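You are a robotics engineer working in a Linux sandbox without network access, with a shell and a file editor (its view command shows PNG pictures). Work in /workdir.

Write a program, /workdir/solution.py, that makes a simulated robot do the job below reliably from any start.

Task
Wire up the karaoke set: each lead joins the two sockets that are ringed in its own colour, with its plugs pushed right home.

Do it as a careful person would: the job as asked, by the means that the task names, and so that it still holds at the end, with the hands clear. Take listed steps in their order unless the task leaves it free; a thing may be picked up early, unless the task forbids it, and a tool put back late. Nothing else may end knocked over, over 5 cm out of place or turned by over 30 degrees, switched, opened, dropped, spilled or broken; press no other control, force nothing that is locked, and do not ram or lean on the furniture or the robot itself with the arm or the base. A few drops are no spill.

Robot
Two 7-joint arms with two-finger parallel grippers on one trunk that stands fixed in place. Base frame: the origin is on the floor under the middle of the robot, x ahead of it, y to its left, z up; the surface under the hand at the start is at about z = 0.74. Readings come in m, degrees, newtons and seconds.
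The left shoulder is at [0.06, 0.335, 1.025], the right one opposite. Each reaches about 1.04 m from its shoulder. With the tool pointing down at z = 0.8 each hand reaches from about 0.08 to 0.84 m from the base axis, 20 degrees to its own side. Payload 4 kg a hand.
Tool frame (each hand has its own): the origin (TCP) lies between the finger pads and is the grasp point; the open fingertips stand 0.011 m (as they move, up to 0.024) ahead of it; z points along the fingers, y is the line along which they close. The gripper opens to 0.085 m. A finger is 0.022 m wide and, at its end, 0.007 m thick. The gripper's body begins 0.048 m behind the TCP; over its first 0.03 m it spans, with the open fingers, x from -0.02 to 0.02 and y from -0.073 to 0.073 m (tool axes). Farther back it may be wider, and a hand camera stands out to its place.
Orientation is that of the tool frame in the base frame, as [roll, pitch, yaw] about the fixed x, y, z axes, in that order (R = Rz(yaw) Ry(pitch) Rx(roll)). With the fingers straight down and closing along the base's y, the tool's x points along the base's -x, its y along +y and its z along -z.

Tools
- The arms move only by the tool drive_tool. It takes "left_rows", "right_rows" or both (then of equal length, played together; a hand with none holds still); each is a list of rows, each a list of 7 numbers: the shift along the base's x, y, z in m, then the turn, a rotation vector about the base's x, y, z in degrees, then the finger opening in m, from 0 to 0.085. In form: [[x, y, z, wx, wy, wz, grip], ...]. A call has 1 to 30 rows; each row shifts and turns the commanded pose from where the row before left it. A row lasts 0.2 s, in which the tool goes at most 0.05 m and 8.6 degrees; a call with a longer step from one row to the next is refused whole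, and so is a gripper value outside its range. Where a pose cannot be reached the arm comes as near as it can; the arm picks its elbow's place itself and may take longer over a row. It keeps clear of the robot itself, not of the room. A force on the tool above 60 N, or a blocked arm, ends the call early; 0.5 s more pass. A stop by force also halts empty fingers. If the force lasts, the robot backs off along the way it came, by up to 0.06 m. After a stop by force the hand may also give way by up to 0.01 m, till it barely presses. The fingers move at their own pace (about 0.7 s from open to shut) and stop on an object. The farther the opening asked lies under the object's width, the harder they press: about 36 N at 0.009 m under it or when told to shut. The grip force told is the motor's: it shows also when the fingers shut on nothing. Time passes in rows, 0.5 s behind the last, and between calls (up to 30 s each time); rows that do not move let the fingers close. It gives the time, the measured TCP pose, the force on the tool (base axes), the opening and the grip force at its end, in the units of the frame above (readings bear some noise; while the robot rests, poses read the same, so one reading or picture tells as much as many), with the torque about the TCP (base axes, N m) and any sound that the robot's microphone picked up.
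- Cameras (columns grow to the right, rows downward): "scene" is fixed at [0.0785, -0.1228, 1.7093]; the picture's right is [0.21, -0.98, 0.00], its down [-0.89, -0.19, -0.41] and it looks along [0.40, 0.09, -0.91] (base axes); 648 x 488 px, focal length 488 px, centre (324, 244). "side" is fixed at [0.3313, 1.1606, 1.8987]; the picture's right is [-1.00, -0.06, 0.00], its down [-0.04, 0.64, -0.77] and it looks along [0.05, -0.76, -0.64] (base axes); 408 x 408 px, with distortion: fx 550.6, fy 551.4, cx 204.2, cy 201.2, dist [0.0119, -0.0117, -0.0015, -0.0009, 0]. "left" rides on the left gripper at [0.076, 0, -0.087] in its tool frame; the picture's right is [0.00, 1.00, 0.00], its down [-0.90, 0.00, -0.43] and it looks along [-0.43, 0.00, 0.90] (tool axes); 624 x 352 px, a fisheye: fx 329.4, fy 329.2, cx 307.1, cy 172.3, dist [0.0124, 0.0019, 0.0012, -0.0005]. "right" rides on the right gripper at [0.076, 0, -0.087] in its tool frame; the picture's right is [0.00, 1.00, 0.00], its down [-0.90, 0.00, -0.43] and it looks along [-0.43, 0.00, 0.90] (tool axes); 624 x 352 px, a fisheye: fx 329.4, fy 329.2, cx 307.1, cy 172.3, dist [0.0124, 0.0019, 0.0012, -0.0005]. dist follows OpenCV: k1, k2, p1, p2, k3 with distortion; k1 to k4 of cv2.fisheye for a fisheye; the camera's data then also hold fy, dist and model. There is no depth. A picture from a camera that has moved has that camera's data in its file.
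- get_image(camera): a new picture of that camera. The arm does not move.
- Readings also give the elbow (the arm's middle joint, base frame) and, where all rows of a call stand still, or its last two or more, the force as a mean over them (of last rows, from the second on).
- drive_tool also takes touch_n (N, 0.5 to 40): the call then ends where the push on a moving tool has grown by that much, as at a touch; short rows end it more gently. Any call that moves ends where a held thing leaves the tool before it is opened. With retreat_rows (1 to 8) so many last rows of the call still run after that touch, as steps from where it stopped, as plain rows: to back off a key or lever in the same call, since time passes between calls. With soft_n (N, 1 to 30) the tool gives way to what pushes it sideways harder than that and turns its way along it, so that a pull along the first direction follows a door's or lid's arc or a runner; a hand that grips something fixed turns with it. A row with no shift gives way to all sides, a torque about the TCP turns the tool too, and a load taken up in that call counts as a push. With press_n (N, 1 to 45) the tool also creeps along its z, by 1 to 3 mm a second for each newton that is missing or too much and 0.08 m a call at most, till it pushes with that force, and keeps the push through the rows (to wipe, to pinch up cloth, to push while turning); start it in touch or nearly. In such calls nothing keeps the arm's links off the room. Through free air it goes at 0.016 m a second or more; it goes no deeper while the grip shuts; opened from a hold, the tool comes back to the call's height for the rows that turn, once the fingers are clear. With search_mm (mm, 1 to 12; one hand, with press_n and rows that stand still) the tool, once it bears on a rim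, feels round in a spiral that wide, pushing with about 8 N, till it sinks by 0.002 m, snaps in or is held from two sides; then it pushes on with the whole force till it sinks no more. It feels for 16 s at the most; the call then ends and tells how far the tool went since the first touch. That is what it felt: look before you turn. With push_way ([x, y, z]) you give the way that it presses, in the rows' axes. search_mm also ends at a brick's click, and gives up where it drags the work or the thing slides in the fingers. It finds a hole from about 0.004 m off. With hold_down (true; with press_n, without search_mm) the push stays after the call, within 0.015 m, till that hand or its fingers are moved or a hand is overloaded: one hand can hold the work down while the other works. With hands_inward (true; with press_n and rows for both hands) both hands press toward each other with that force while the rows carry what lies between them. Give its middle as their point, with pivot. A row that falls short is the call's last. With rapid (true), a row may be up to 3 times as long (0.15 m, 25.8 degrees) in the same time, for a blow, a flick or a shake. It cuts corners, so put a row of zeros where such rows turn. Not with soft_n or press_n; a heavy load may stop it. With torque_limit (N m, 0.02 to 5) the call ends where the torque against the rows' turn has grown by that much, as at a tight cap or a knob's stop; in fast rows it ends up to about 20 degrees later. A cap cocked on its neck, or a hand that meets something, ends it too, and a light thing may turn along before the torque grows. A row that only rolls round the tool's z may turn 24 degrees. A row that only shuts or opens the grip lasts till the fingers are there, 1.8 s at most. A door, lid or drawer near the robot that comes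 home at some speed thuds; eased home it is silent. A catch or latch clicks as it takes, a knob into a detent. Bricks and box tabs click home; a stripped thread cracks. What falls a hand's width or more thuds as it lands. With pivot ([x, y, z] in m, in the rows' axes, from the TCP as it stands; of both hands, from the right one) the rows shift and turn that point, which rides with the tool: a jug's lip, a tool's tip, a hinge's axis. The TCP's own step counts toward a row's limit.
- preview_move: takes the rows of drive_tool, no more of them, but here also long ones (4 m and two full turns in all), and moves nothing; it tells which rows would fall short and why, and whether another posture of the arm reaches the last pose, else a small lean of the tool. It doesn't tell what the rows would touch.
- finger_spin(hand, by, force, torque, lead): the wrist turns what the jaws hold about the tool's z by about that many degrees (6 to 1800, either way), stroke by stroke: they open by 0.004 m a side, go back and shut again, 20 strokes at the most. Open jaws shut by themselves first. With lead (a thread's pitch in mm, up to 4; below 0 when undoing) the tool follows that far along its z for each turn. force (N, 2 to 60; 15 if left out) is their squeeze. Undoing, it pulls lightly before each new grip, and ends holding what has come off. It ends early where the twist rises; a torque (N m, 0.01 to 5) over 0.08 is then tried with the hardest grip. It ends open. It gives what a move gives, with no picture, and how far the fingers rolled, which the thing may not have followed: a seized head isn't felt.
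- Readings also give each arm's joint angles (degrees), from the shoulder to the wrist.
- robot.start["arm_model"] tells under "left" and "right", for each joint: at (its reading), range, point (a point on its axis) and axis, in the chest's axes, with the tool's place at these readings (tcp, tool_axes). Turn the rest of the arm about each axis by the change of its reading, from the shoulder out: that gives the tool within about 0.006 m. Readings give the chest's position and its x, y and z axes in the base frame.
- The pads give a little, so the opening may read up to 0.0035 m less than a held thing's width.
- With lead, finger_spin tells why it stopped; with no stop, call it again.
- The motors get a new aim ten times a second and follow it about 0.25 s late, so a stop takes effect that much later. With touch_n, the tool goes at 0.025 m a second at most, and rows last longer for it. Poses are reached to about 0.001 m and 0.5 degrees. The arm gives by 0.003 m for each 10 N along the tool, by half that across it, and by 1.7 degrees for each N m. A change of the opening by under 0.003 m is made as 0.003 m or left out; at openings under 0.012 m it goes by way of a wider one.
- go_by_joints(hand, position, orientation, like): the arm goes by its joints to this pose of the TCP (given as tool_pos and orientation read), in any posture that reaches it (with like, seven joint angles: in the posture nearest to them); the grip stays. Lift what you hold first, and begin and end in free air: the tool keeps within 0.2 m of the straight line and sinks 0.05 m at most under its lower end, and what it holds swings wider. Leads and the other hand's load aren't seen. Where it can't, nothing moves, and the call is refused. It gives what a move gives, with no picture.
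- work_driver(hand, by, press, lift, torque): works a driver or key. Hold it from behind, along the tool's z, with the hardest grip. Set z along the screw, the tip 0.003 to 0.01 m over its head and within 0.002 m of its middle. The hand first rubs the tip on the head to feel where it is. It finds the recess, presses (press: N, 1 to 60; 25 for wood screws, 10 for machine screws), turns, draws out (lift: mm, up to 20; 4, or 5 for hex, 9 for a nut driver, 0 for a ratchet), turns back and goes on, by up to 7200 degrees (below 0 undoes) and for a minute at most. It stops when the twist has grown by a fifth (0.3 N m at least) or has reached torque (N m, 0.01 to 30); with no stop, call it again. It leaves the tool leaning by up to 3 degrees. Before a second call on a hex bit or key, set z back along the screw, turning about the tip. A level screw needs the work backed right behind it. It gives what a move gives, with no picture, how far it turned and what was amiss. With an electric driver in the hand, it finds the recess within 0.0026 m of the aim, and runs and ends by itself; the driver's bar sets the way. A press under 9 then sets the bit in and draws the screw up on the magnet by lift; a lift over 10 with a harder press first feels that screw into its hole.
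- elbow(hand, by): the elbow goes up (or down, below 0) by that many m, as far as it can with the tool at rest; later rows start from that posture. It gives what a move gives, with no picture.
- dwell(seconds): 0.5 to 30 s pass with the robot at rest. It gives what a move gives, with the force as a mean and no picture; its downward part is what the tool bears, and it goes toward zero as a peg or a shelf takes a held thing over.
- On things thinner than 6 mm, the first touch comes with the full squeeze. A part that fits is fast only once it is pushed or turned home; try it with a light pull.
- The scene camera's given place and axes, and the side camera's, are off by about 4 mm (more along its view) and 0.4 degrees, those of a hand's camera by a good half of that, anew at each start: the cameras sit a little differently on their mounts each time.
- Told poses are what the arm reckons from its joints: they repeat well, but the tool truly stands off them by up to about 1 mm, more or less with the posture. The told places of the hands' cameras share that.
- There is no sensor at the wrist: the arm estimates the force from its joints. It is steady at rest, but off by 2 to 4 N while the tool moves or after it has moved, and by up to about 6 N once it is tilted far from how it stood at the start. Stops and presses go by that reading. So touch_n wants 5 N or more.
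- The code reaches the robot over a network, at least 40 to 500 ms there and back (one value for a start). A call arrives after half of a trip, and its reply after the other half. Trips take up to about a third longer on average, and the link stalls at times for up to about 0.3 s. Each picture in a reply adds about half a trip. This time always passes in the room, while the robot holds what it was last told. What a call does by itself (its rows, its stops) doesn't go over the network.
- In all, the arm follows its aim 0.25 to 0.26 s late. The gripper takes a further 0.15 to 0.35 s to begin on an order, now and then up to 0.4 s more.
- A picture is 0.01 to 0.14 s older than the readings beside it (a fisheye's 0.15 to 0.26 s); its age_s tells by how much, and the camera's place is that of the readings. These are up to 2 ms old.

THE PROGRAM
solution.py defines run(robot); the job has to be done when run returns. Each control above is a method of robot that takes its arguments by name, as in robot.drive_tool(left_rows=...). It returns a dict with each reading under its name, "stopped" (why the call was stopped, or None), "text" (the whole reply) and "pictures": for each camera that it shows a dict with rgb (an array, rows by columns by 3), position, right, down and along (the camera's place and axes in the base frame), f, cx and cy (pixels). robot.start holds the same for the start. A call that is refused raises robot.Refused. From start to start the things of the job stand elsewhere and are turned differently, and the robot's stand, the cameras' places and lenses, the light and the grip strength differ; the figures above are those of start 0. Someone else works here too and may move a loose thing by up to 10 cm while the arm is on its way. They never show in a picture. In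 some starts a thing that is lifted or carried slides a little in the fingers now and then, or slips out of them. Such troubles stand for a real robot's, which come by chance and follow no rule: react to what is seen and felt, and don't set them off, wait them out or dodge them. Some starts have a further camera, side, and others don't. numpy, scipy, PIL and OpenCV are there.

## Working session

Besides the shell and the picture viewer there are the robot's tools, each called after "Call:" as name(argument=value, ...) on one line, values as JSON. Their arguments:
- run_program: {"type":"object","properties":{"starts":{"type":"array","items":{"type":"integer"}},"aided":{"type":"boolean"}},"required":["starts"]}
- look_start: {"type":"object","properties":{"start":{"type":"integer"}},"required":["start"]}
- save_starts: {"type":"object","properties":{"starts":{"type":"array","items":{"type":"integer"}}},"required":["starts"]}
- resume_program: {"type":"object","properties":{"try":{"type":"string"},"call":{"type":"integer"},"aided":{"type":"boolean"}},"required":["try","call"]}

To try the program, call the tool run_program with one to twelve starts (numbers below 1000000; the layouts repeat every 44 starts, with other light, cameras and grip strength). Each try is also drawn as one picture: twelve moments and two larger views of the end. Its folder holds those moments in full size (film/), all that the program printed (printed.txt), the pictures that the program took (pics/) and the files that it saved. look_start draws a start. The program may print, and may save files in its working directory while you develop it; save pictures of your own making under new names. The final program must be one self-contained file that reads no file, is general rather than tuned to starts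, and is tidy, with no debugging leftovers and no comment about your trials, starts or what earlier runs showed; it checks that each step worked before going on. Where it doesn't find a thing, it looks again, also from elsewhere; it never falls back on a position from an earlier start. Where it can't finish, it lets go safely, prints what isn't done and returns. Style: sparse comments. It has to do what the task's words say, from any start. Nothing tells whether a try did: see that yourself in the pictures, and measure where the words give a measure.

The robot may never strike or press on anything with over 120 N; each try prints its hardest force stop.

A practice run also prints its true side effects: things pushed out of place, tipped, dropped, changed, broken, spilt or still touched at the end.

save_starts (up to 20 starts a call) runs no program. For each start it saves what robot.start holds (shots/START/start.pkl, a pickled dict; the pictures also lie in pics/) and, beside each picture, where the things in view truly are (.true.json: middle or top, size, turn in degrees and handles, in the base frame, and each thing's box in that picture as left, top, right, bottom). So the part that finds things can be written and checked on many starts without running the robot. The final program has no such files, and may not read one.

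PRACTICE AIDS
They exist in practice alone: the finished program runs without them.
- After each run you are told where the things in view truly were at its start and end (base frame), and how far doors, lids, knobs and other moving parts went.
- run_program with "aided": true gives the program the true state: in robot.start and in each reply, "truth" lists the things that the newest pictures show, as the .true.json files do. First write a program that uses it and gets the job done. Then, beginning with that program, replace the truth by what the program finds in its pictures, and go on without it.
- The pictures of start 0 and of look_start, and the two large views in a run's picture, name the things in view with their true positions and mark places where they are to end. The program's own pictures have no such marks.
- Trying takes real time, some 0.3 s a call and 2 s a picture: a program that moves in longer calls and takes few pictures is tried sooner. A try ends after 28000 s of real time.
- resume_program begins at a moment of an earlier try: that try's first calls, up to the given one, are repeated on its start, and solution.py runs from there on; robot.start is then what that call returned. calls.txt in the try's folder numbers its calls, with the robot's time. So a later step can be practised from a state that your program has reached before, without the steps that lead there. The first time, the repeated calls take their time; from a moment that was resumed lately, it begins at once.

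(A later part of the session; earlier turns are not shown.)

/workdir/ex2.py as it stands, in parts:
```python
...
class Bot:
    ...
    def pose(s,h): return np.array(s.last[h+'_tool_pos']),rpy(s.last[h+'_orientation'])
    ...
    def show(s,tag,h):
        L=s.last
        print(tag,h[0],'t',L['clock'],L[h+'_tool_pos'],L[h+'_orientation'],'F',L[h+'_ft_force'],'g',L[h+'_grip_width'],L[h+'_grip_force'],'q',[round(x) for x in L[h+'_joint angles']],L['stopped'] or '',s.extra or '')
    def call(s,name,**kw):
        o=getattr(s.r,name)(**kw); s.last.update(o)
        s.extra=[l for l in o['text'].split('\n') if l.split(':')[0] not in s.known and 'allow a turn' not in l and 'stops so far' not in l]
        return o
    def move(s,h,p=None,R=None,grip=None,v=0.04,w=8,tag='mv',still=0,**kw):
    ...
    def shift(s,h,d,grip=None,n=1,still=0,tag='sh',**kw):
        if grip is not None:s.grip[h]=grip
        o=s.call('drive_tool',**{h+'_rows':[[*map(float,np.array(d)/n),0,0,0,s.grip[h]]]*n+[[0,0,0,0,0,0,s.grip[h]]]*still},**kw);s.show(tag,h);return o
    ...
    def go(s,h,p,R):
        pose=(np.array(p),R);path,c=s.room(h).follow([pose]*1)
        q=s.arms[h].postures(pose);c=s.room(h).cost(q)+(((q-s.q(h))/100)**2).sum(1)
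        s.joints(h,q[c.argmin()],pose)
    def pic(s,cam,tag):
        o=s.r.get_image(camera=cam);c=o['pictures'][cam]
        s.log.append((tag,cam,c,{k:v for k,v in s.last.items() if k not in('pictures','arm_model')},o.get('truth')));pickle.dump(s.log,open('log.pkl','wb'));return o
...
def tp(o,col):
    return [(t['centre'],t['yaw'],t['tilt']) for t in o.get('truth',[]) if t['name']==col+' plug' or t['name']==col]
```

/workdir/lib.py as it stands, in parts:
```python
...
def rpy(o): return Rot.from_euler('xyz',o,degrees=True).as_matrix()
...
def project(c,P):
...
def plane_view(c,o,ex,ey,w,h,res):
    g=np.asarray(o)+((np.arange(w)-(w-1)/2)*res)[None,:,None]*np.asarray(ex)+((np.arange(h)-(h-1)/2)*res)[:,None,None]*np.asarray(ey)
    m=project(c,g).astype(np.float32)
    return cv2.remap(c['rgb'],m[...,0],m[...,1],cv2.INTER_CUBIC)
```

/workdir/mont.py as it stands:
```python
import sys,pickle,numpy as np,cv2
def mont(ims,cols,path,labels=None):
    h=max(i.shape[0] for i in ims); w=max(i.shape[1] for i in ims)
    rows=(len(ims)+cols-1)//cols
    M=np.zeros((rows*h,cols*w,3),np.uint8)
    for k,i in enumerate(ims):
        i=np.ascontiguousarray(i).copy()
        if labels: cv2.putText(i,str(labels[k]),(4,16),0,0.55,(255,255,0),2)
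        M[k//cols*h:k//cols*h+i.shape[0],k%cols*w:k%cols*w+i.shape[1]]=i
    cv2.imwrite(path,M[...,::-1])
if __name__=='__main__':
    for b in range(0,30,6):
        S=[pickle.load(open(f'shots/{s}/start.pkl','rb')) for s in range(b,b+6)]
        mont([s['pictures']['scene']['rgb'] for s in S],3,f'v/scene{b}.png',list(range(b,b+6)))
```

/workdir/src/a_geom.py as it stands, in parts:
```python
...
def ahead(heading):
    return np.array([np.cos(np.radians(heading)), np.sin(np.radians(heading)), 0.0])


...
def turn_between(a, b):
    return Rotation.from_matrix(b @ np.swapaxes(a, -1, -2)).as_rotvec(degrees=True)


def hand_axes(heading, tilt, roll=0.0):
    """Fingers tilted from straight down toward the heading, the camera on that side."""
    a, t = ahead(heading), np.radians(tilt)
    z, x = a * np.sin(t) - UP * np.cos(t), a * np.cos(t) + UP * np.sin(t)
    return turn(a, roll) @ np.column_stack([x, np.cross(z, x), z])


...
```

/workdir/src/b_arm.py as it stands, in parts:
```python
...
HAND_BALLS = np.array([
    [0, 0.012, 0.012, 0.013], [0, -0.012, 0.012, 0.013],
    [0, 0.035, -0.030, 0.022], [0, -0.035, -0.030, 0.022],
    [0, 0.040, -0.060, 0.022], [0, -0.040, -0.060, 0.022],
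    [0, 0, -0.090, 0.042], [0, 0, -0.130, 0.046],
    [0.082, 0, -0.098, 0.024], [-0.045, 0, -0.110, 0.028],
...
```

View /workdir/v/a.png

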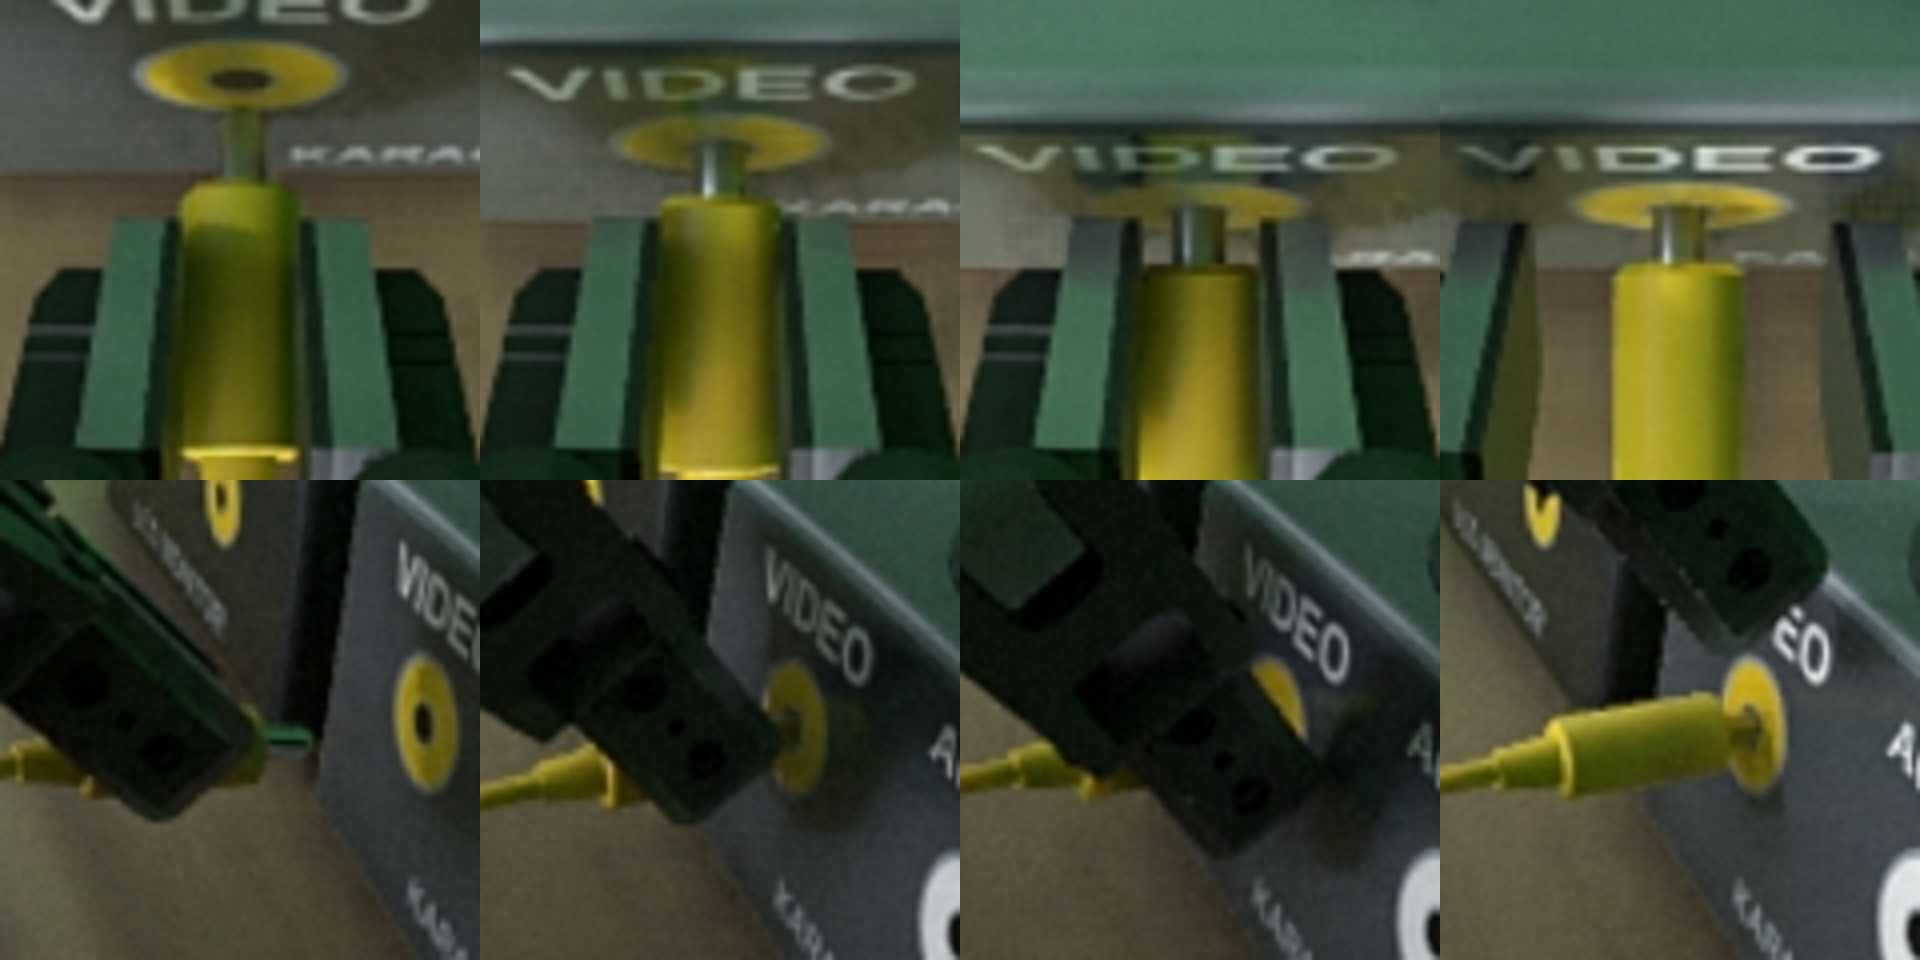

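```bash
cd /workdir; python3 - <<'E'
import pickle
L=pickle.load(open('runs/004_start0/log.pkl','rb'))
for l in L:
    if l[1]=='left': print(l[0],l[3]['left_tool_pos'],[(t['centre'],t['yaw'],t['tilt'],t['foot_top_z']) for t in l[4] if t['name']=='yellow plug'][-1:])
E
cat > e3.py <<'E'
def run(robot):
    b=Bot(robot);b.grip['left']=0.0
    b.shift('left',[0.0,0,0.0012],still=2)
    for i in range(9):
        b.shift('left',[0.003,0,0],still=2)
        o=b.pic('left','p%d'%i);print(tp(o,'yellow')[1:],tp(o,'disc player'))
        if abs(b.last['left_ft_force'][0])>30 or b.last['stopped']:break
    b.shift('left',[0,0,0],grip=0.03,still=2);b.pic('left','rel')
    b.shift('left',[-0.03,0,0.03],n=2);o=b.pic('right','backs')
    print(tp(o,'yellow'))
E
sed -i "s/,'q',\[round(x) for x in L\[h+'_joint angles'\]\]/,[round(x) for x in L[h+'_joint angles']] if tag[0]=='J' else ''/; s/and 'stops so far' not in l/and 'so far' not in l and 'mean force' not in l/" ex2.py
cat src/a_geom.py src/b_arm.py ex2.py e3.py > solution.py
```

```text
open [0.4938, 0.0692, 0.765] [([0.494, 0.055, 0.746], -2.0, 90, [0.74, 0.753])]
shut [0.494, 0.0693, 0.7652] [([0.493, 0.055, 0.746], -2.0, 90, [0.74, 0.753])]
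up [0.4949, 0.0699, 0.8153] [([0.495, 0.056, 0.797], -2.0, 90, [0.79, 0.803])]
pre [0.5518, 0.005, 0.7985] [([0.566, 0.005, 0.78], 90.0, 90, [0.774, 0.787])]
near [0.5693, 0.005, 0.7984] [([0.583, 0.005, 0.78], 90.0, 90, [0.773, 0.787])]
in3 [0.5731, 0.0051, 0.7992] [([0.587, 0.005, 0.78], 90.0, 90, [0.774, 0.787])]
in7 [0.5773, 0.0048, 0.7978] [([0.591, 0.005, 0.78], 90.0, 96, [0.771, 0.789])]
in11 [0.579, 0.0044, 0.7966] [([0.591, 0.005, 0.778], 89.0, 100, [0.768, 0.789])]
rel [0.579, 0.0046, 0.7969] [([0.591, 0.005, 0.78], 88.0, 95, [0.771, 0.789])]
```

Call:
resume_program(try="004_start0", call=21, aided=true)

```text
start 0: the program ran to its end; ended at 77 s after 23 calls; force stops 0; side effects: none; picture: runs/006_start0/film.png
truly, at the start (base frame, m): yellow lead middle [0.471, 0.194, 0.743]; yellow plug middle [0.439, 0.057, 0.746], turned -2.0 degrees; yellow plug middle [0.494, 0.055, 0.746], turned -2.0 degrees; white lead middle [0.395, 0.034, 0.743]; white plug middle [0.367, -0.1, 0.746], turned -7.0 degrees; white plug middle [0.422, -0.107, 0.746], turned -7.0 degrees; red lead middle [0.442, -0.349, 0.743]; red plug middle [0.363, -0.234, 0.746], turned 23.0 degrees; red plug middle [0.413, -0.212, 0.746], turned 23.0 degrees; blue lead middle [0.56, -0.408, 0.743]; blue plug middle [0.515, -0.264, 0.747], turned 7.0 degrees; blue plug middle [0.57, -0.258, 0.747], turned 7.0 degrees; powered speaker middle [0.685, -0.245, 0.865], turned -90.0 degrees; small screen middle [0.685, 0.14, 0.853], turned -90.0 degrees; desk microphone middle [0.685, -0.388, 0.876], turned -90.0 degrees; disc player middle [0.685, -0.05, 0.777], turned -90.0 degrees
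truly, at the end (base frame, m): yellow lead middle [0.5, 0.125, 0.748]; yellow plug middle [0.43, 0.038, 0.747], turned 7.0 degrees; yellow plug middle [0.592, 0.005, 0.78], turned 89.0 degrees; white lead middle [0.395, 0.034, 0.743]; white plug middle [0.367, -0.1, 0.746], turned -7.0 degrees; white plug middle [0.422, -0.107, 0.746], turned -7.0 degrees; red lead middle [0.442, -0.349, 0.743]; red plug middle [0.363, -0.234, 0.746], turned 23.0 degrees; red plug middle [0.413, -0.212, 0.746], turned 23.0 degrees; blue lead middle [0.56, -0.408, 0.743]; blue plug middle [0.515, -0.264, 0.747], turned 7.0 degrees; blue plug middle [0.57, -0.258, 0.747], turned 7.0 degrees; disc player middle [0.686, -0.051, 0.777], turned -90.0 degrees; small screen middle [0.685, 0.14, 0.853], turned -90.0 degrees; powered speaker middle [0.685, -0.245, 0.865], turned -90.0 degrees; desk microphone middle [0.685, -0.388, 0.876], turned -90.0 degrees
sh l t 55.9 [0.5691, 0.0051, 0.7993] [-179.9, -45.0, -0.2] F [-1.4, -1.8, -0.7] g 0.0129 36.1   
sh l t 57.4 [0.5719, 0.005, 0.7995] [-179.9, -45.0, -0.2] F [-1.0, -2.1, -0.9] g 0.0129 35.8   
[([0.586, 0.005, 0.781], 90.0, 92)] [([0.685, -0.05, 0.777], -90.0, 0)]
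sh l t 59.2 [0.5732, 0.0053, 0.7995] [-179.9, -44.9, -0.3] F [-3.5, -2.2, 0.0] g 0.0129 35.6   
[([0.587, 0.005, 0.781], 90.0, 92)] [([0.685, -0.05, 0.777], -90.0, 0)]
sh l t 61.1 [0.5745, 0.0051, 0.7996] [-179.8, -44.8, -0.2] F [-7.5, -0.3, 1.5] g 0.0129 35.8   
[([0.589, 0.005, 0.781], 90.0, 92)] [([0.685, -0.05, 0.777], -90.0, 0)]
sh l t 63.0 [0.5763, 0.0049, 0.7996] [-179.8, -44.7, -0.2] F [-10.0, 0.2, 2.8] g 0.0129 35.8   
[([0.59, 0.005, 0.781], 90.0, 92)] [([0.686, -0.05, 0.777], -90.0, 0)]
sh l t 64.9 [0.5772, 0.0049, 0.7994] [-179.7, -44.5, -0.3] F [-14.1, 1.0, 3.6] g 0.0129 35.7   
[([0.591, 0.005, 0.781], 90.0, 93)] [([0.686, -0.05, 0.777], -90.0, 0)]
sh l t 66.7 [0.5779, 0.0047, 0.7985] [-179.7, -44.2, -0.5] F [-17.3, 1.2, 2.8] g 0.0129 35.6   
[([0.591, 0.005, 0.78], 90.0, 94)] [([0.686, -0.05, 0.777], -90.0, 0)]
sh l t 68.6 [0.5784, 0.0043, 0.798] [-179.6, -43.9, -0.5] F [-21.5, 2.1, 4.0] g 0.0129 36.0   
[([0.592, 0.004, 0.78], 90.0, 96)] [([0.686, -0.051, 0.777], -90.0, 0)]
sh l t 70.5 [0.5793, 0.0043, 0.7975] [-179.5, -43.6, -0.7] F [-24.2, 2.4, 4.2] g 0.0129 35.6   
[([0.592, 0.004, 0.779], 90.0, 97)] [([0.686, -0.051, 0.777], -90.0, 0)]
sh l t 72.3 [0.5815, 0.0043, 0.7974] [-179.5, -43.5, -0.8] F [-24.6, 2.7, 3.5] g 0.0129 35.9   
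[([0.592, 0.004, 0.779], 90.0, 97)] [([0.686, -0.051, 0.777], -90.0, 0)]
sh l t 75.0 [0.5819, 0.0046, 0.7969] [-179.6, -43.4, -0.7] F [-0.7, -1.8, -0.8] g 0.0303 0.0   
sh l t 76.7 [0.5659, 0.0053, 0.8298] [-179.9, -45.0, -0.5] F [-1.0, -1.8, -0.9] g 0.0303 0.1   
[([0.43, 0.038, 0.747], 7.0, 90), ([0.592, 0.005, 0.78], 89.0, 95)]
```

```bash
cd /workdir; tail -5 runs/006_start0/calls.txt; cat > e3.py <<'E'
def run(robot):
    b=Bot(robot);b.grip['left']=0.03
    R=hand_axes(0,45)
    corner=R@np.array([0.011,0,0.024])
    p=np.array([0.592-0.014-0.005,0.005,0.779])-corner
    b.move('left',p+[0,0,0.03],R,grip=0.02)
    b.move('left',p,R,v=0.02,still=2);b.pic('right','a')
    b.shift('left',[0,0,0],grip=0.009,still=3);b.pic('left','b');b.pic('right','bs')
    for i in range(14):
        b.shift('left',[0.003,0,0],still=2)
        o=b.pic('left','p%d'%i);print(tp(o,'yellow')[1:],tp(o,'disc player'))
        if abs(b.last['left_ft_force'][0])>48 or b.last['stopped']:break
    b.pic('right','e')
    b.shift('left',[-0.015,0,0],grip=0.02,still=2);b.pic('left','rel')
    b.shift('left',[-0.02,0,0.03],n=2);o=b.pic('right','backs')
    print(tp(o,'yellow'))
E
cat src/a_geom.py src/b_arm.py ex2.py e3.py > solution.py
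```

```text
40 72.6 s get_image
41 75.0 s drive_tool
42 75.3 s get_image
43 76.7 s drive_tool
44 77.1 s get_image
```

Call:
resume_program(try="006_start0", call=44, aided=true)

```text
start 0: the program ran to its end; ended at 115 s after 39 calls; force stops 0; side effects: none; picture: runs/007_start0/film.png
truly, at the start (base frame, m): yellow lead middle [0.471, 0.194, 0.743]; yellow plug middle [0.439, 0.057, 0.746], turned -2.0 degrees; yellow plug middle [0.494, 0.055, 0.746], turned -2.0 degrees; white lead middle [0.395, 0.034, 0.743]; white plug middle [0.367, -0.1, 0.746], turned -7.0 degrees; white plug middle [0.422, -0.107, 0.746], turned -7.0 degrees; red lead middle [0.442, -0.349, 0.743]; red plug middle [0.363, -0.234, 0.746], turned 23.0 degrees; red plug middle [0.413, -0.212, 0.746], turned 23.0 degrees; blue lead middle [0.56, -0.408, 0.743]; blue plug middle [0.515, -0.264, 0.747], turned 7.0 degrees; blue plug middle [0.57, -0.258, 0.747], turned 7.0 degrees; powered speaker middle [0.685, -0.245, 0.865], turned -90.0 degrees; small screen middle [0.685, 0.14, 0.853], turned -90.0 degrees; desk microphone middle [0.685, -0.388, 0.876], turned -90.0 degrees; disc player middle [0.685, -0.05, 0.777], turned -90.0 degrees
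truly, at the end (base frame, m): yellow lead middle [0.514, 0.151, 0.743]; yellow plug middle [0.431, 0.034, 0.747], turned -5.0 degrees; yellow plug middle [0.588, 0.003, 0.747], turned 27.0 degrees; white lead middle [0.395, 0.034, 0.743]; white plug middle [0.367, -0.1, 0.746], turned -7.0 degrees; white plug middle [0.422, -0.107, 0.746], turned -7.0 degrees; red lead middle [0.442, -0.349, 0.743]; red plug middle [0.363, -0.234, 0.746], turned 23.0 degrees; red plug middle [0.413, -0.212, 0.746], turned 23.0 degrees; blue lead middle [0.56, -0.408, 0.743]; blue plug middle [0.57, -0.258, 0.747], turned 7.0 degrees; disc player middle [0.686, -0.051, 0.777], turned -90.0 degrees; small screen middle [0.685, 0.14, 0.853], turned -90.0 degrees; powered speaker middle [0.685, -0.245, 0.865], turned -90.0 degrees; desk microphone middle [0.685, -0.388, 0.876], turned -90.0 degrees
 89.0, 95)] [([0.686, -0.051, 0.777], -90.0, 0)]
sh l t 87.1 [0.5533, 0.0049, 0.7884] [179.6, -44.9, 0.4] F [-3.3, -1.6, -0.7] g 0.0092 0.2   
[([0.592, 0.005, 0.78], 89.0, 95)] [([0.686, -0.051, 0.777], -90.0, 0)]
sh l t 89.0 [0.5537, 0.0048, 0.7883] [179.6, -44.7, 0.3] F [-8.5, -1.1, 0.3] g 0.0095 0.7   
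[([0.592, 0.005, 0.78], 89.0, 95)] [([0.686, -0.051, 0.777], -90.0, 0)]
sh l t 91.0 [0.5539, 0.0043, 0.7876] [179.6, -44.5, 0.2] F [-12.9, -0.4, 1.5] g 0.0099 0.8   
[([0.592, 0.004, 0.78], 90.0, 96)] [([0.686, -0.051, 0.777], -90.0, 0)]
sh l t 92.8 [0.554, 0.0041, 0.7871] [179.8, -44.2, 0.1] F [-16.0, 1.2, 0.9] g 0.0099 1.1   
[([0.592, 0.004, 0.779], 90.0, 97)] [([0.686, -0.051, 0.777], -90.0, 0)]
sh l t 94.7 [0.5545, 0.004, 0.7862] [179.9, -44.1, 0.0] F [-20.4, 1.7, 1.6] g 0.0105 1.5   
[([0.592, 0.004, 0.779], 90.0, 99)] [([0.686, -0.051, 0.777], -90.0, 0)]
sh l t 96.7 [0.5546, 0.0037, 0.7851] [-180.0, -43.7, 0.0] F [-25.1, 3.4, 1.4] g 0.0105 2.5   
[([0.592, 0.004, 0.778], 90.0, 101)] [([0.686, -0.051, 0.777], -90.0, 0)]
sh l t 99.0 [0.5548, 0.003, 0.7833] [-179.9, -43.5, -0.7] F [-29.3, 2.7, 0.4] g 0.0082 13.7   
[([0.592, 0.003, 0.777], 92.0, 103)] [([0.686, -0.051, 0.777], -90.0, 0)]
sh l t 100.9 [0.5551, 0.0028, 0.782] [-179.9, -43.2, -0.7] F [-32.7, 3.5, 0.5] g 0.0082 13.3   
[([0.592, 0.003, 0.776], 92.0, 106)] [([0.686, -0.051, 0.777], -90.0, 0)]
sh l t 102.8 [0.5555, 0.0029, 0.781] [-179.8, -42.9, -0.8] F [-35.2, 3.5, -0.9] g 0.0075 13.4   
[([0.592, 0.003, 0.776], 92.0, 108)] [([0.686, -0.051, 0.777], -90.0, 0)]
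sh l t 104.7 [0.5572, 0.0028, 0.7766] [-179.7, -42.3, -0.9] F [-35.5, 2.1, 0.7] g 0.0082 13.1   
[([0.593, 0.003, 0.773], 92.0, 116)] [([0.686, -0.051, 0.777], -90.0, 0)]
sh l t 106.6 [0.5574, 0.0027, 0.7762] [-179.7, -42.1, -0.9] F [-38.8, 3.3, 0.6] g 0.0082 12.8   
[([0.593, 0.003, 0.773], 92.0, 116)] [([0.686, -0.051, 0.777], -90.0, 0)]
sh l t 108.4 [0.5592, 0.0019, 0.7733] [-179.8, -41.6, -1.1] F [-38.4, 2.8, -0.6] g 0.0085 12.0   
[([0.594, 0.003, 0.771], 92.0, 122)] [([0.686, -0.051, 0.777], -90.0, 0)]
sh l t 110.3 [0.56, 0.0013, 0.7725] [-180.0, -41.3, -0.5] F [-39.8, 3.9, 0.2] g 0.0085 12.0   
[([0.594, 0.002, 0.771], 93.0, 123)] [([0.686, -0.051, 0.777], -90.0, 0)]
sh l t 112.7 [0.5618, 0.0052, 0.7791] [-180.0, -43.1, -0.3] F [-20.5, 0.0, -6.9] g 0.0221 1.4   
sh l t 114.3 [0.5566, 0.0061, 0.8179] [179.7, -44.9, 0.3] F [-1.5, -2.5, -1.1] g 0.0204 0.1   
[([0.431, 0.034, 0.747], -5.0, 90), ([0.588, 0.003, 0.747], 27.0, 90)]
```

```bash
cd /workdir; cat > e3.py <<'E'
def run(robot):
    b=Bot(robot);b.grip['left']=0.0
    R=hand_axes(0,45)
    def step(dx,z=0.8005):
        p,R0=b.pose('left');d=np.array([dx,0.005-p[1],z-p[2]]);w=turn_between(R0,R)
        b.call('drive_tool',left_rows=[[*map(float,d),*map(float,w),0.0]]+[[0]*7]*2);b.show('s','left')
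    step(0)
    for i in range(12):
        step(0.003)
        o=b.pic('left','p%d'%i);print(tp(o,'yellow')[1:],tp(o,'disc player')[0][0])
        if abs(b.last['left_ft_force'][0])>30 or b.last['stopped']:break
    b.shift('left',[0,0,0],grip=0.03,still=2);b.pic('left','rel')
    b.shift('left',[-0.04,0,0.03],n=2);o=b.pic('right','backs')
    print(tp(o,'yellow'))
E
cat src/a_geom.py src/b_arm.py ex2.py e3.py > solution.py
```

```text
(no output)
```

Call:
resume_program(try="004_start0", call=21, aided=true)

```text
start 0: the program ran to its end; ended at 83 s after 29 calls; force stops 0; side effects: none; picture: runs/008_start0/film.png
truly, at the start (base frame, m): yellow lead middle [0.471, 0.194, 0.743]; yellow plug middle [0.439, 0.057, 0.746], turned -2.0 degrees; yellow plug middle [0.494, 0.055, 0.746], turned -2.0 degrees; white lead middle [0.395, 0.034, 0.743]; white plug middle [0.367, -0.1, 0.746], turned -7.0 degrees; white plug middle [0.422, -0.107, 0.746], turned -7.0 degrees; red lead middle [0.442, -0.349, 0.743]; red plug middle [0.363, -0.234, 0.746], turned 23.0 degrees; red plug middle [0.413, -0.212, 0.746], turned 23.0 degrees; blue lead middle [0.56, -0.408, 0.743]; blue plug middle [0.515, -0.264, 0.747], turned 7.0 degrees; blue plug middle [0.57, -0.258, 0.747], turned 7.0 degrees; powered speaker middle [0.685, -0.245, 0.865], turned -90.0 degrees; small screen middle [0.685, 0.14, 0.853], turned -90.0 degrees; desk microphone middle [0.685, -0.388, 0.876], turned -90.0 degrees; disc player middle [0.685, -0.05, 0.777], turned -90.0 degrees
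truly, at the end (base frame, m): yellow lead middle [0.502, 0.124, 0.751]; yellow plug middle [0.43, 0.038, 0.747], turned 7.0 degrees; yellow plug middle [0.596, 0.004, 0.782], turned 90.0 degrees; white lead middle [0.395, 0.034, 0.743]; white plug middle [0.367, -0.1, 0.746], turned -7.0 degrees; white plug middle [0.422, -0.107, 0.746], turned -7.0 degrees; red lead middle [0.442, -0.349, 0.743]; red plug middle [0.363, -0.234, 0.746], turned 23.0 degrees; red plug middle [0.413, -0.212, 0.746], turned 23.0 degrees; blue lead middle [0.56, -0.408, 0.743]; disc player middle [0.686, -0.051, 0.777], turned -90.0 degrees; small screen middle [0.685, 0.14, 0.853], turned -90.0 degrees; powered speaker middle [0.685, -0.245, 0.865], turned -90.0 degrees; desk microphone middle [0.685, -0.388, 0.876], turned -90.0 degrees
s l t 55.9 [0.5691, 0.0051, 0.8004] [-179.9, -45.0, -0.2] F [-1.3, -1.5, -0.5] g 0.0129 36.1   
s l t 57.3 [0.5719, 0.005, 0.8004] [-179.9, -45.0, -0.2] F [-1.1, -1.6, -0.6] g 0.0129 35.8   
[([0.586, 0.005, 0.782], 90.0, 90)] [0.685, -0.05, 0.777]
s l t 59.2 [0.5733, 0.005, 0.8004] [-179.9, -44.9, 0.2] F [-3.5, -1.5, 0.2] g 0.0129 35.6   
[([0.587, 0.005, 0.782], 90.0, 90)] [0.685, -0.05, 0.777]
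s l t 61.1 [0.5746, 0.005, 0.8004] [-179.9, -44.9, 0.1] F [-7.1, 0.4, 1.2] g 0.0129 35.8   
[([0.589, 0.005, 0.782], 90.0, 90)] [0.685, -0.05, 0.777]
s l t 63.0 [0.5761, 0.0048, 0.8007] [180.0, -44.7, 0.0] F [-10.2, 0.3, 2.5] g 0.0129 35.8   
[([0.59, 0.005, 0.782], 90.0, 90)] [0.686, -0.05, 0.777]
s l t 64.9 [0.5767, 0.005, 0.8003] [179.7, -44.7, 0.2] F [-13.4, 0.3, 2.1] g 0.0129 35.9   
[([0.591, 0.005, 0.782], 90.0, 90)] [0.686, -0.05, 0.777]
s l t 66.7 [0.5778, 0.0045, 0.7998] [-179.7, -44.8, -0.3] F [-18.0, 2.0, 2.2] g 0.0129 35.6   
[([0.592, 0.005, 0.781], 91.0, 92)] [0.686, -0.05, 0.777]
s l t 68.6 [0.5783, 0.0039, 0.7989] [-179.9, -44.7, -0.4] F [-21.2, 1.5, 1.6] g 0.0129 36.0   
[([0.592, 0.004, 0.781], 90.0, 93)] [0.686, -0.051, 0.777]
s l t 70.5 [0.5786, 0.004, 0.7988] [-180.0, -44.7, -0.3] F [-23.7, 0.3, 0.8] g 0.0129 36.5   
[([0.592, 0.004, 0.781], 90.0, 94)] [0.686, -0.051, 0.777]
s l t 72.3 [0.5839, 0.0042, 0.7991] [179.4, -45.2, 0.5] F [-18.1, -1.6, -3.7] g 0.0129 35.4   ['heard: snap']
[([0.596, 0.004, 0.781], 90.0, 93)] [0.686, -0.051, 0.777]
s l t 74.2 [0.5845, 0.0044, 0.8] [-179.8, -44.6, -0.5] F [-22.7, -1.0, -1.7] g 0.0129 35.8   
[([0.597, 0.004, 0.782], 90.0, 91)] [0.686, -0.051, 0.777]
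s l t 76.1 [0.5859, 0.0042, 0.8007] [-179.8, -44.8, -0.2] F [-24.9, -0.8, -2.4] g 0.0129 35.4   
[([0.597, 0.004, 0.782], 90.0, 90)] [0.686, -0.051, 0.777]
s l t 77.9 [0.586, 0.0041, 0.8006] [179.5, -45.2, 0.3] F [-43.3, 2.6, 12.3] g 0.0129 35.5   
[([0.597, 0.004, 0.782], 90.0, 90)] [0.686, -0.051, 0.777]
sh l t 81.0 [0.5859, 0.004, 0.8008] [179.4, -45.1, 0.3] F [-0.7, -1.3, 0.4] g 0.0303 0.0   
sh l t 82.9 [0.5648, 0.0095, 0.8369] [-180.0, -47.1, 0.9] F [-0.7, -1.8, -0.9] g 0.0303 0.0   
[([0.43, 0.038, 0.747], 7.0, 90), ([0.596, 0.004, 0.782], 90.0, 90)]
```

```bash
cd /workdir; head -12 runs/008_start0/printed.txt
```

```text
s l t 55.9 [0.5691, 0.0051, 0.8004] [-179.9, -45.0, -0.2] F [-1.3, -1.5, -0.5] g 0.0129 36.1   
s l t 57.3 [0.5719, 0.005, 0.8004] [-179.9, -45.0, -0.2] F [-1.1, -1.6, -0.6] g 0.0129 35.8   
[([0.586, 0.005, 0.782], 90.0, 90)] [0.685, -0.05, 0.777]
s l t 59.2 [0.5733, 0.005, 0.8004] [-179.9, -44.9, 0.2] F [-3.5, -1.5, 0.2] g 0.0129 35.6   
[([0.587, 0.005, 0.782], 90.0, 90)] [0.685, -0.05, 0.777]
s l t 61.1 [0.5746, 0.005, 0.8004] [-179.9, -44.9, 0.1] F [-7.1, 0.4, 1.2] g 0.0129 35.8   
[([0.589, 0.005, 0.782], 90.0, 90)] [0.685, -0.05, 0.777]
s l t 63.0 [0.5761, 0.0048, 0.8007] [180.0, -44.7, 0.0] F [-10.2, 0.3, 2.5] g 0.0129 35.8   
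[([0.59, 0.005, 0.782], 90.0, 90)] [0.686, -0.05, 0.777]
s l t 64.9 [0.5767, 0.005, 0.8003] [179.7, -44.7, 0.2] F [-13.4, 0.3, 2.1] g 0.0129 35.9   
[([0.591, 0.005, 0.782], 90.0, 90)] [0.686, -0.05, 0.777]
s l t 66.7 [0.5778, 0.0045, 0.7998] [-179.7, -44.8, -0.3] F [-18.0, 2.0, 2.2] g 0.0129 35.6   
```

```bash
cd /workdir; cat > e3.py <<'E'
def run(robot):
    b=Bot(robot)
    b.go('right',[0.40,-0.25,1.05],hand_axes(30,0))
    b.go('left',[0.45,0.2,1.0],hand_axes(-30,10))
    D={t['name']:t for t in b.T}
    name,h,half=('small screen','left',0.075) if abs(D['small screen']['yaw']+90)>15 else ('desk microphone','right',0.04)
    t=D[name];hd=t['yaw']+90;c=np.array(t['centre'])-ahead(hd)*0.075;c[2]=0.765
    R=hand_axes(0,35);corner=R@np.array([0.011,0,0.022])
    gap=0.055;prot=gap/2*abs(np.tan(np.radians(hd)))+0.012
    p=c-corner-[prot,0,0]
    b.go(h,p+[-0.01,0,0.08],R);b.move(h,p+[0,0,0.04],R,grip=gap);b.move(h,p,R);b.pic(h,'a')
    b.shift(h,[0.008,0,0])
    for i in range(14):
        d=ahead(np.clip(hd*2.5,-45,45))
        b.shift(h,d*0.009,still=2)
        o=b.pic(h,'p%d'%i);r=tp(o,name);print(r);hd=r[0][1]+90
        if b.last[h+'_ft_force'][0]<-25 or b.last['stopped']:break
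    b.shift(h,[-0.05,0,0.03],n=2)
    b.go(h,[0.42,0.2 if h=='left' else -0.25,1.0],hand_axes(0,10));b.pic('scene','s')
E
cat src/a_geom.py src/b_arm.py ex2.py e3.py > solution.py
```

```text
(no output)
```

Call:
run_program(starts=[2,7], aided=true)

```text
start 2: the program ran to its end; ended at 45 s after 32 calls; force stops 0; side effects: none; picture: runs/009_start2/film.png
truly, at the start (base frame, m): yellow lead middle [0.449, 0.187, 0.743]; yellow plug middle [0.424, 0.052, 0.746], turned -6.0 degrees; yellow plug middle [0.475, 0.046, 0.746], turned 2.0 degrees; white lead middle [0.318, 0.187, 0.744]; white plug middle [0.286, 0.054, 0.747], turned 164.0 degrees; white plug middle [0.345, 0.056, 0.746], turned -164.0 degrees; red lead middle [0.28, -0.224, 0.743]; red plug middle [0.293, -0.084, 0.746], turned -17.0 degrees; red plug middle [0.346, -0.1, 0.746], turned -17.0 degrees; blue lead middle [0.451, -0.278, 0.743]; blue plug middle [0.457, -0.128, 0.747], turned -13.0 degrees; blue plug middle [0.511, -0.14, 0.747], turned -13.0 degrees; small screen middle [0.595, 0.218, 0.853], turned -55.0 degrees; powered speaker middle [0.635, -0.195, 0.865], turned -90.0 degrees; disc player middle [0.635, 0.0, 0.777], turned -90.0 degrees; desk microphone middle [0.633, -0.345, 0.876], turned -93.0 degrees
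truly, at the end (base frame, m): yellow lead middle [0.449, 0.187, 0.743]; yellow plug middle [0.424, 0.052, 0.746], turned -6.0 degrees; yellow plug middle [0.475, 0.046, 0.746], turned 2.0 degrees; white lead middle [0.318, 0.187, 0.744]; white plug middle [0.286, 0.054, 0.747], turned 164.0 degrees; white plug middle [0.345, 0.056, 0.746], turned -164.0 degrees; red lead middle [0.28, -0.224, 0.743]; red plug middle [0.293, -0.084, 0.746], turned -17.0 degrees; red plug middle [0.346, -0.1, 0.746], turned -17.0 degrees; blue lead middle [0.451, -0.278, 0.743]; blue plug middle [0.457, -0.128, 0.747], turned -13.0 degrees; blue plug middle [0.511, -0.14, 0.747], turned -13.0 degrees; small screen middle [0.636, 0.253, 0.853], turned -90.0 degrees; powered speaker middle [0.635, -0.195, 0.865], turned -90.0 degrees; desk microphone middle [0.633, -0.345, 0.876], turned -93.0 degrees; disc player middle [0.635, 0.0, 0.777], turned -90.0 degrees
1.05] [180.0, 0.2, 29.9] F [2.1, -0.3, 0.4] g 0.0853 0.1 [-15, 8, -32, 98, 5, 75, 12]  
J ok=True dq=0.4 l t 14.2 [0.4498, 0.2005, 1.0005] [179.9, -10.0, -29.9] F [-0.8, 0.3, 0.8] g 0.0853 0.0 [17, 10, 1, 105, -3, 55, 15]  
J ok=True dq=1.9 l t 18.8 [0.4706, 0.1753, 0.8569] [179.8, -35.0, 0.0] F [-0.4, 2.4, -0.1] g 0.0853 0.0 [34, 25, 1, 136, -58, -21, 28]  
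mv l t 20.2 [0.4801, 0.1739, 0.8163] [-180.0, -34.9, 0.0] F [0.6, 2.5, 0.5] g 0.0551 0.0   
mv l t 21.0 [0.4806, 0.1757, 0.7773] [-179.9, -35.0, 0.1] F [-1.2, 2.8, 0.1] g 0.0551 0.0   
sh l t 21.9 [0.4894, 0.1759, 0.7772] [-179.9, -35.0, 0.0] F [-1.1, 2.8, 0.3] g 0.0551 0.0   
sh l t 23.0 [0.4935, 0.182, 0.7769] [-179.9, -34.9, 0.2] F [-3.7, 1.8, 1.4] g 0.0557 0.1   
[([0.599, 0.22, 0.853], -56.0, 0)]
sh l t 24.2 [0.4993, 0.1883, 0.7763] [-179.9, -34.8, 0.1] F [-4.0, -0.8, 0.8] g 0.056 0.1   
[([0.605, 0.222, 0.853], -57.0, 0)]
sh l t 25.5 [0.5033, 0.1955, 0.7755] [-179.9, -34.5, 0.3] F [-7.2, 0.5, 0.2] g 0.0568 0.9   
[([0.608, 0.223, 0.853], -58.0, 0)]
sh l t 26.7 [0.5089, 0.2023, 0.7745] [-179.9, -34.3, 0.3] F [-9.9, 1.1, -0.1] g 0.0577 0.5   
[([0.608, 0.226, 0.853], -60.0, 0)]
sh l t 28.0 [0.5133, 0.2095, 0.7746] [-179.8, -34.4, 0.5] F [-13.1, 2.9, -0.8] g 0.0583 2.0   
[([0.61, 0.23, 0.853], -63.0, 0)]
sh l t 29.2 [0.5179, 0.2162, 0.7744] [-179.7, -34.3, 0.8] F [-14.9, 5.5, 0.5] g 0.0592 3.3   
[([0.612, 0.233, 0.853], -66.0, 0)]
sh l t 30.5 [0.526, 0.2227, 0.7745] [-179.7, -34.3, 0.4] F [-12.1, 4.2, -0.4] g 0.0592 2.6   
[([0.617, 0.237, 0.853], -72.0, 0)]
sh l t 32.7 [0.533, 0.2279, 0.7742] [-179.8, -34.3, -0.1] F [-10.8, 3.6, 0.7] g 0.0583 1.6   
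[([0.622, 0.241, 0.853], -78.0, 0)]
sh l t 34.4 [0.5361, 0.2321, 0.773] [-179.7, -33.8, -0.2] F [-18.0, 4.5, 2.3] g 0.0589 3.0   
[([0.626, 0.246, 0.853], -82.0, 0)]
sh l t 36.2 [0.5429, 0.2359, 0.7728] [-179.7, -33.4, -0.1] F [-20.0, 4.3, 3.0] g 0.0548 4.6   
[([0.636, 0.253, 0.853], -90.0, 0)]
sh l t 38.4 [0.5446, 0.2353, 0.7704] [-179.9, -32.6, -0.2] F [-28.3, 3.7, 4.6] g 0.058 6.3   
[([0.636, 0.253, 0.853], -90.0, 0)]
sh l t 39.7 [0.516, 0.2345, 0.8068] [-179.8, -35.0, -0.2] F [-0.4, 1.9, 0.5] g 0.0609 0.8  stopped in row 2 (left hand): the held thing left the tool; the commanded pose is now the measured one ['stopped in row 2 (left hand): the held thing left the tool; the commanded pose is now the measured one']
J ok=False dq=2.9 l t 44.6 [0.4201, 0.2003, 1.0003] [179.9, -10.1, -0.2] F [-0.1, 0.0, 0.9] g 0.0551 0.1 [26, 7, 3, 109, 4, 55, -24]

start 7: the program ran to its end; ended at 47 s after 34 calls; force stops 0; side effects: none; picture: runs/009_start7/film.png
truly, at the start (base frame, m): yellow lead middle [0.579, 0.198, 0.743]; yellow plug middle [0.54, 0.062, 0.746], turned -6.0 degrees; yellow plug middle [0.596, 0.059, 0.746], turned -2.0 degrees; white lead middle [0.479, 0.187, 0.743]; white plug middle [0.395, 0.071, 0.746], turned -28.0 degrees; white plug middle [0.447, 0.052, 0.746], turned -21.0 degrees; red lead middle [0.514, -0.148, 0.743]; red plug middle [0.532, -0.009, 0.746], turned -19.0 degrees; red plug middle [0.584, -0.026, 0.746], turned -19.0 degrees; blue lead middle [0.581, -0.292, 0.743]; blue plug middle [0.563, -0.148, 0.747], turned 6.0 degrees; blue plug middle [0.618, -0.143, 0.747], turned 6.0 degrees; small screen middle [0.731, 0.2, 0.853], turned -87.0 degrees; powered speaker middle [0.735, -0.195, 0.865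], turned -90.0 degrees; disc player middle [0.735, 0.0, 0.777], turned -90.0 degrees; desk microphone middle [0.681, -0.362, 0.876], turned -112.0 degrees
truly, at the end (base frame, m): yellow lead middle [0.579, 0.198, 0.743]; yellow plug middle [0.54, 0.062, 0.746], turned -6.0 degrees; yellow plug middle [0.596, 0.059, 0.746], turned -2.0 degrees; white lead middle [0.479, 0.187, 0.743]; white plug middle [0.395, 0.071, 0.746], turned -28.0 degrees; white plug middle [0.447, 0.052, 0.746], turned -21.0 degrees; red lead middle [0.514, -0.148, 0.743]; red plug middle [0.532, -0.009, 0.746], turned -19.0 degrees; red plug middle [0.584, -0.026, 0.746], turned -19.0 degrees; blue lead middle [0.581, -0.292, 0.743]; blue plug middle [0.563, -0.148, 0.747], turned 6.0 degrees; blue plug middle [0.618, -0.143, 0.747], turned 6.0 degrees; small screen middle [0.731, 0.2, 0.853], turned -87.0 degrees; powered speaker middle [0.735, -0.195, 0.865], turned -90.0 degrees; desk microphone middle [0.732, -0.389, 0.876], turned -96.0 degrees; disc player middle [0.735, 0.0, 0.777], turned -90.0 degrees
.4, 0.8, 0.4] g 0.0852 0.1 [15, 10, -2, 105, -2, 55, 14]  
J ok=True dq=0.4 r t 19.7 [0.5566, -0.3334, 0.8563] [-180.0, -34.9, 0.0] F [0.6, 0.4, 0.7] g 0.0852 0.1 [-2, 28, -1, 129, 0, -11, 1]  
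mv r t 20.7 [0.5664, -0.3344, 0.8169] [-180.0, -34.9, -0.1] F [-0.1, -0.4, 1.8] g 0.0553 0.1   
mv r t 21.8 [0.5674, -0.3344, 0.7772] [-180.0, -34.9, -0.1] F [0.0, -1.4, 1.2] g 0.0553 0.0   
sh r t 22.8 [0.5751, -0.3342, 0.777] [-180.0, -34.9, -0.1] F [1.2, -0.7, 1.6] g 0.0553 0.1   
sh r t 24.0 [0.5812, -0.3408, 0.7774] [-179.9, -35.3, -0.2] F [-1.6, -0.2, 0.9] g 0.0553 0.1   
[([0.685, -0.363, 0.876], -111.0, 0)]
sh r t 25.4 [0.5872, -0.3463, 0.7774] [-179.9, -35.3, -0.2] F [-2.8, -0.1, 1.2] g 0.0553 0.7   
[([0.691, -0.364, 0.876], -109.0, 0)]
sh r t 26.9 [0.5939, -0.3533, 0.7775] [180.0, -35.4, -0.2] F [-2.5, 0.4, 1.9] g 0.0553 0.1   
[([0.697, -0.365, 0.876], -107.0, 0)]
sh r t 28.3 [0.6008, -0.3596, 0.7769] [-179.9, -35.3, -0.1] F [1.1, 0.6, 2.6] g 0.0553 0.1   
[([0.7, -0.365, 0.876], -105.0, 0)]
sh r t 29.8 [0.608, -0.3649, 0.7773] [-179.9, -35.3, -0.1] F [-1.2, 0.0, 0.8] g 0.0553 0.0   
[([0.7, -0.365, 0.876], -105.0, 0)]
sh r t 31.2 [0.6135, -0.3692, 0.7769] [-179.8, -35.1, 0.2] F [-2.7, 0.6, 0.5] g 0.0556 1.2   
[([0.703, -0.367, 0.876], -105.0, 0)]
sh r t 32.7 [0.6212, -0.3756, 0.7772] [-179.8, -35.2, 0.1] F [-2.2, 1.5, 0.3] g 0.0556 1.4   
[([0.711, -0.371, 0.876], -104.0, 0)]
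sh r t 34.1 [0.6289, -0.3809, 0.7768] [-179.9, -35.2, 0.1] F [-2.4, 1.0, 1.0] g 0.0556 0.3   
[([0.719, -0.375, 0.876], -104.0, 0)]
sh r t 35.5 [0.6362, -0.3862, 0.7767] [-179.8, -35.3, 0.0] F [-0.6, 1.9, 1.7] g 0.0556 0.2   
[([0.727, -0.379, 0.876], -103.0, 0)]
sh r t 37.0 [0.6385, -0.3891, 0.7764] [-179.6, -34.8, 0.5] F [-9.6, 2.9, 4.9] g 0.0564 3.7   
[([0.729, -0.38, 0.876], -103.0, 0)]
sh r t 39.1 [0.6404, -0.3975, 0.7742] [-179.4, -34.0, 0.6] F [-21.5, -2.2, 7.0] g 0.0543 19.3   
[([0.732, -0.389, 0.876], -97.0, 0)]
sh r t 40.3 [0.6418, -0.3987, 0.7721] [-179.9, -33.6, 0.8] F [-4.2, -2.8, 4.4] g 0.0572 1.9  stopped in row 2 (right hand): the held thing left the tool; the commanded pose is now the measured one ['stopped in row 2 (right hand): the held thing left the tool; the commanded pose is now the measured one']
[([0.732, -0.39, 0.876], -96.0, 0)]
sh r t 42.1 [0.593, -0.3964, 0.8008] [179.9, -33.7, 0.8] F [0.3, -0.1, -0.3] g 0.0553 0.0   
J ok=False dq=5.5 r t 46.3 [0.42, -0.2499, 0.9997] [179.9, -10.2, 0.0] F [0.5, 0.2, -0.7] g 0.0553 0.0 [10, 5, -5, 112, 4, 54, -17]
```

```bash
cd /workdir; cat src/a_geom.py src/b_arm.py > core.py; python3 - <<'E'
from lib import *
from core import HAND_BALLS
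from mont import mont
def top(s,z,cam='scene'):
    d=pickle.load(open(f'shots/{s}/start.pkl','rb'));return d['pictures'][cam]
ims=[]
for s,px in((29,.735),(7,.735)):
    im=plane_view(top(s,0),(px+0.05,-0.1,0.765),(0,-1,0),(-1,0,0),901,241,0.001)
    im=(255*(im/255.)**0.6).astype(np.uint8)
    for x in range(0,901,50): im[:8,x]=255
    ims.append(im)
L=pickle.load(open('runs/004_start0/log.pkl','rb'));D={l[0]:l for l in L}
def ov(c,st,h,box,k):
    im=(255*(c['rgb']/255.)**0.6).astype(np.uint8);im=cv2.resize(im,None,fx=k,fy=k,interpolation=cv2.INTER_CUBIC)
    p,R=np.array(st[h+'_tool_pos']),rpy(st[h+'_orientation'])
    for b in HAND_BALLS:
        P=p+R@b[:3];uv=project(c,P)*k;r=b[3]/np.linalg.norm(P-c['position'])*c['f']*k
        cv2.circle(im,tuple(int(v) for v in uv),int(r),(255,0,0),1)
    x,y,w,hh=box;return im[int(y*k):int((y+hh)*k),int(x*k):int((x+w)*k)]
a=ov(D['side1'][2],D['side1'][3],'left',(50,0,450,220),2)
b=ov(D['side0'][2],D['side0'][3],'left',(50,0,450,220),2)
d=pickle.load(open('shots/25/start.pkl','rb'));c=ov(d['pictures']['scene'],d,'left',(150,0,450,200),2)
d=pickle.load(open('shots/2/start.pkl','rb'));e=ov(d['pictures']['side'],d,'left',(50,50,300,146),3)
M=np.zeros((241+440*2,1802,3),np.uint8);M[:241,:901]=ims[0];M[:241,901:]=ims[1]
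for i,im in enumerate((a,b,c,e)): M[241+i//2*440:241+i//2*440+im.shape[0],i%2*901:i%2*901+im.shape[1]]=im
cv2.imwrite('v/a.png',M[...,::-1])
E
```

```text
(no output)
```

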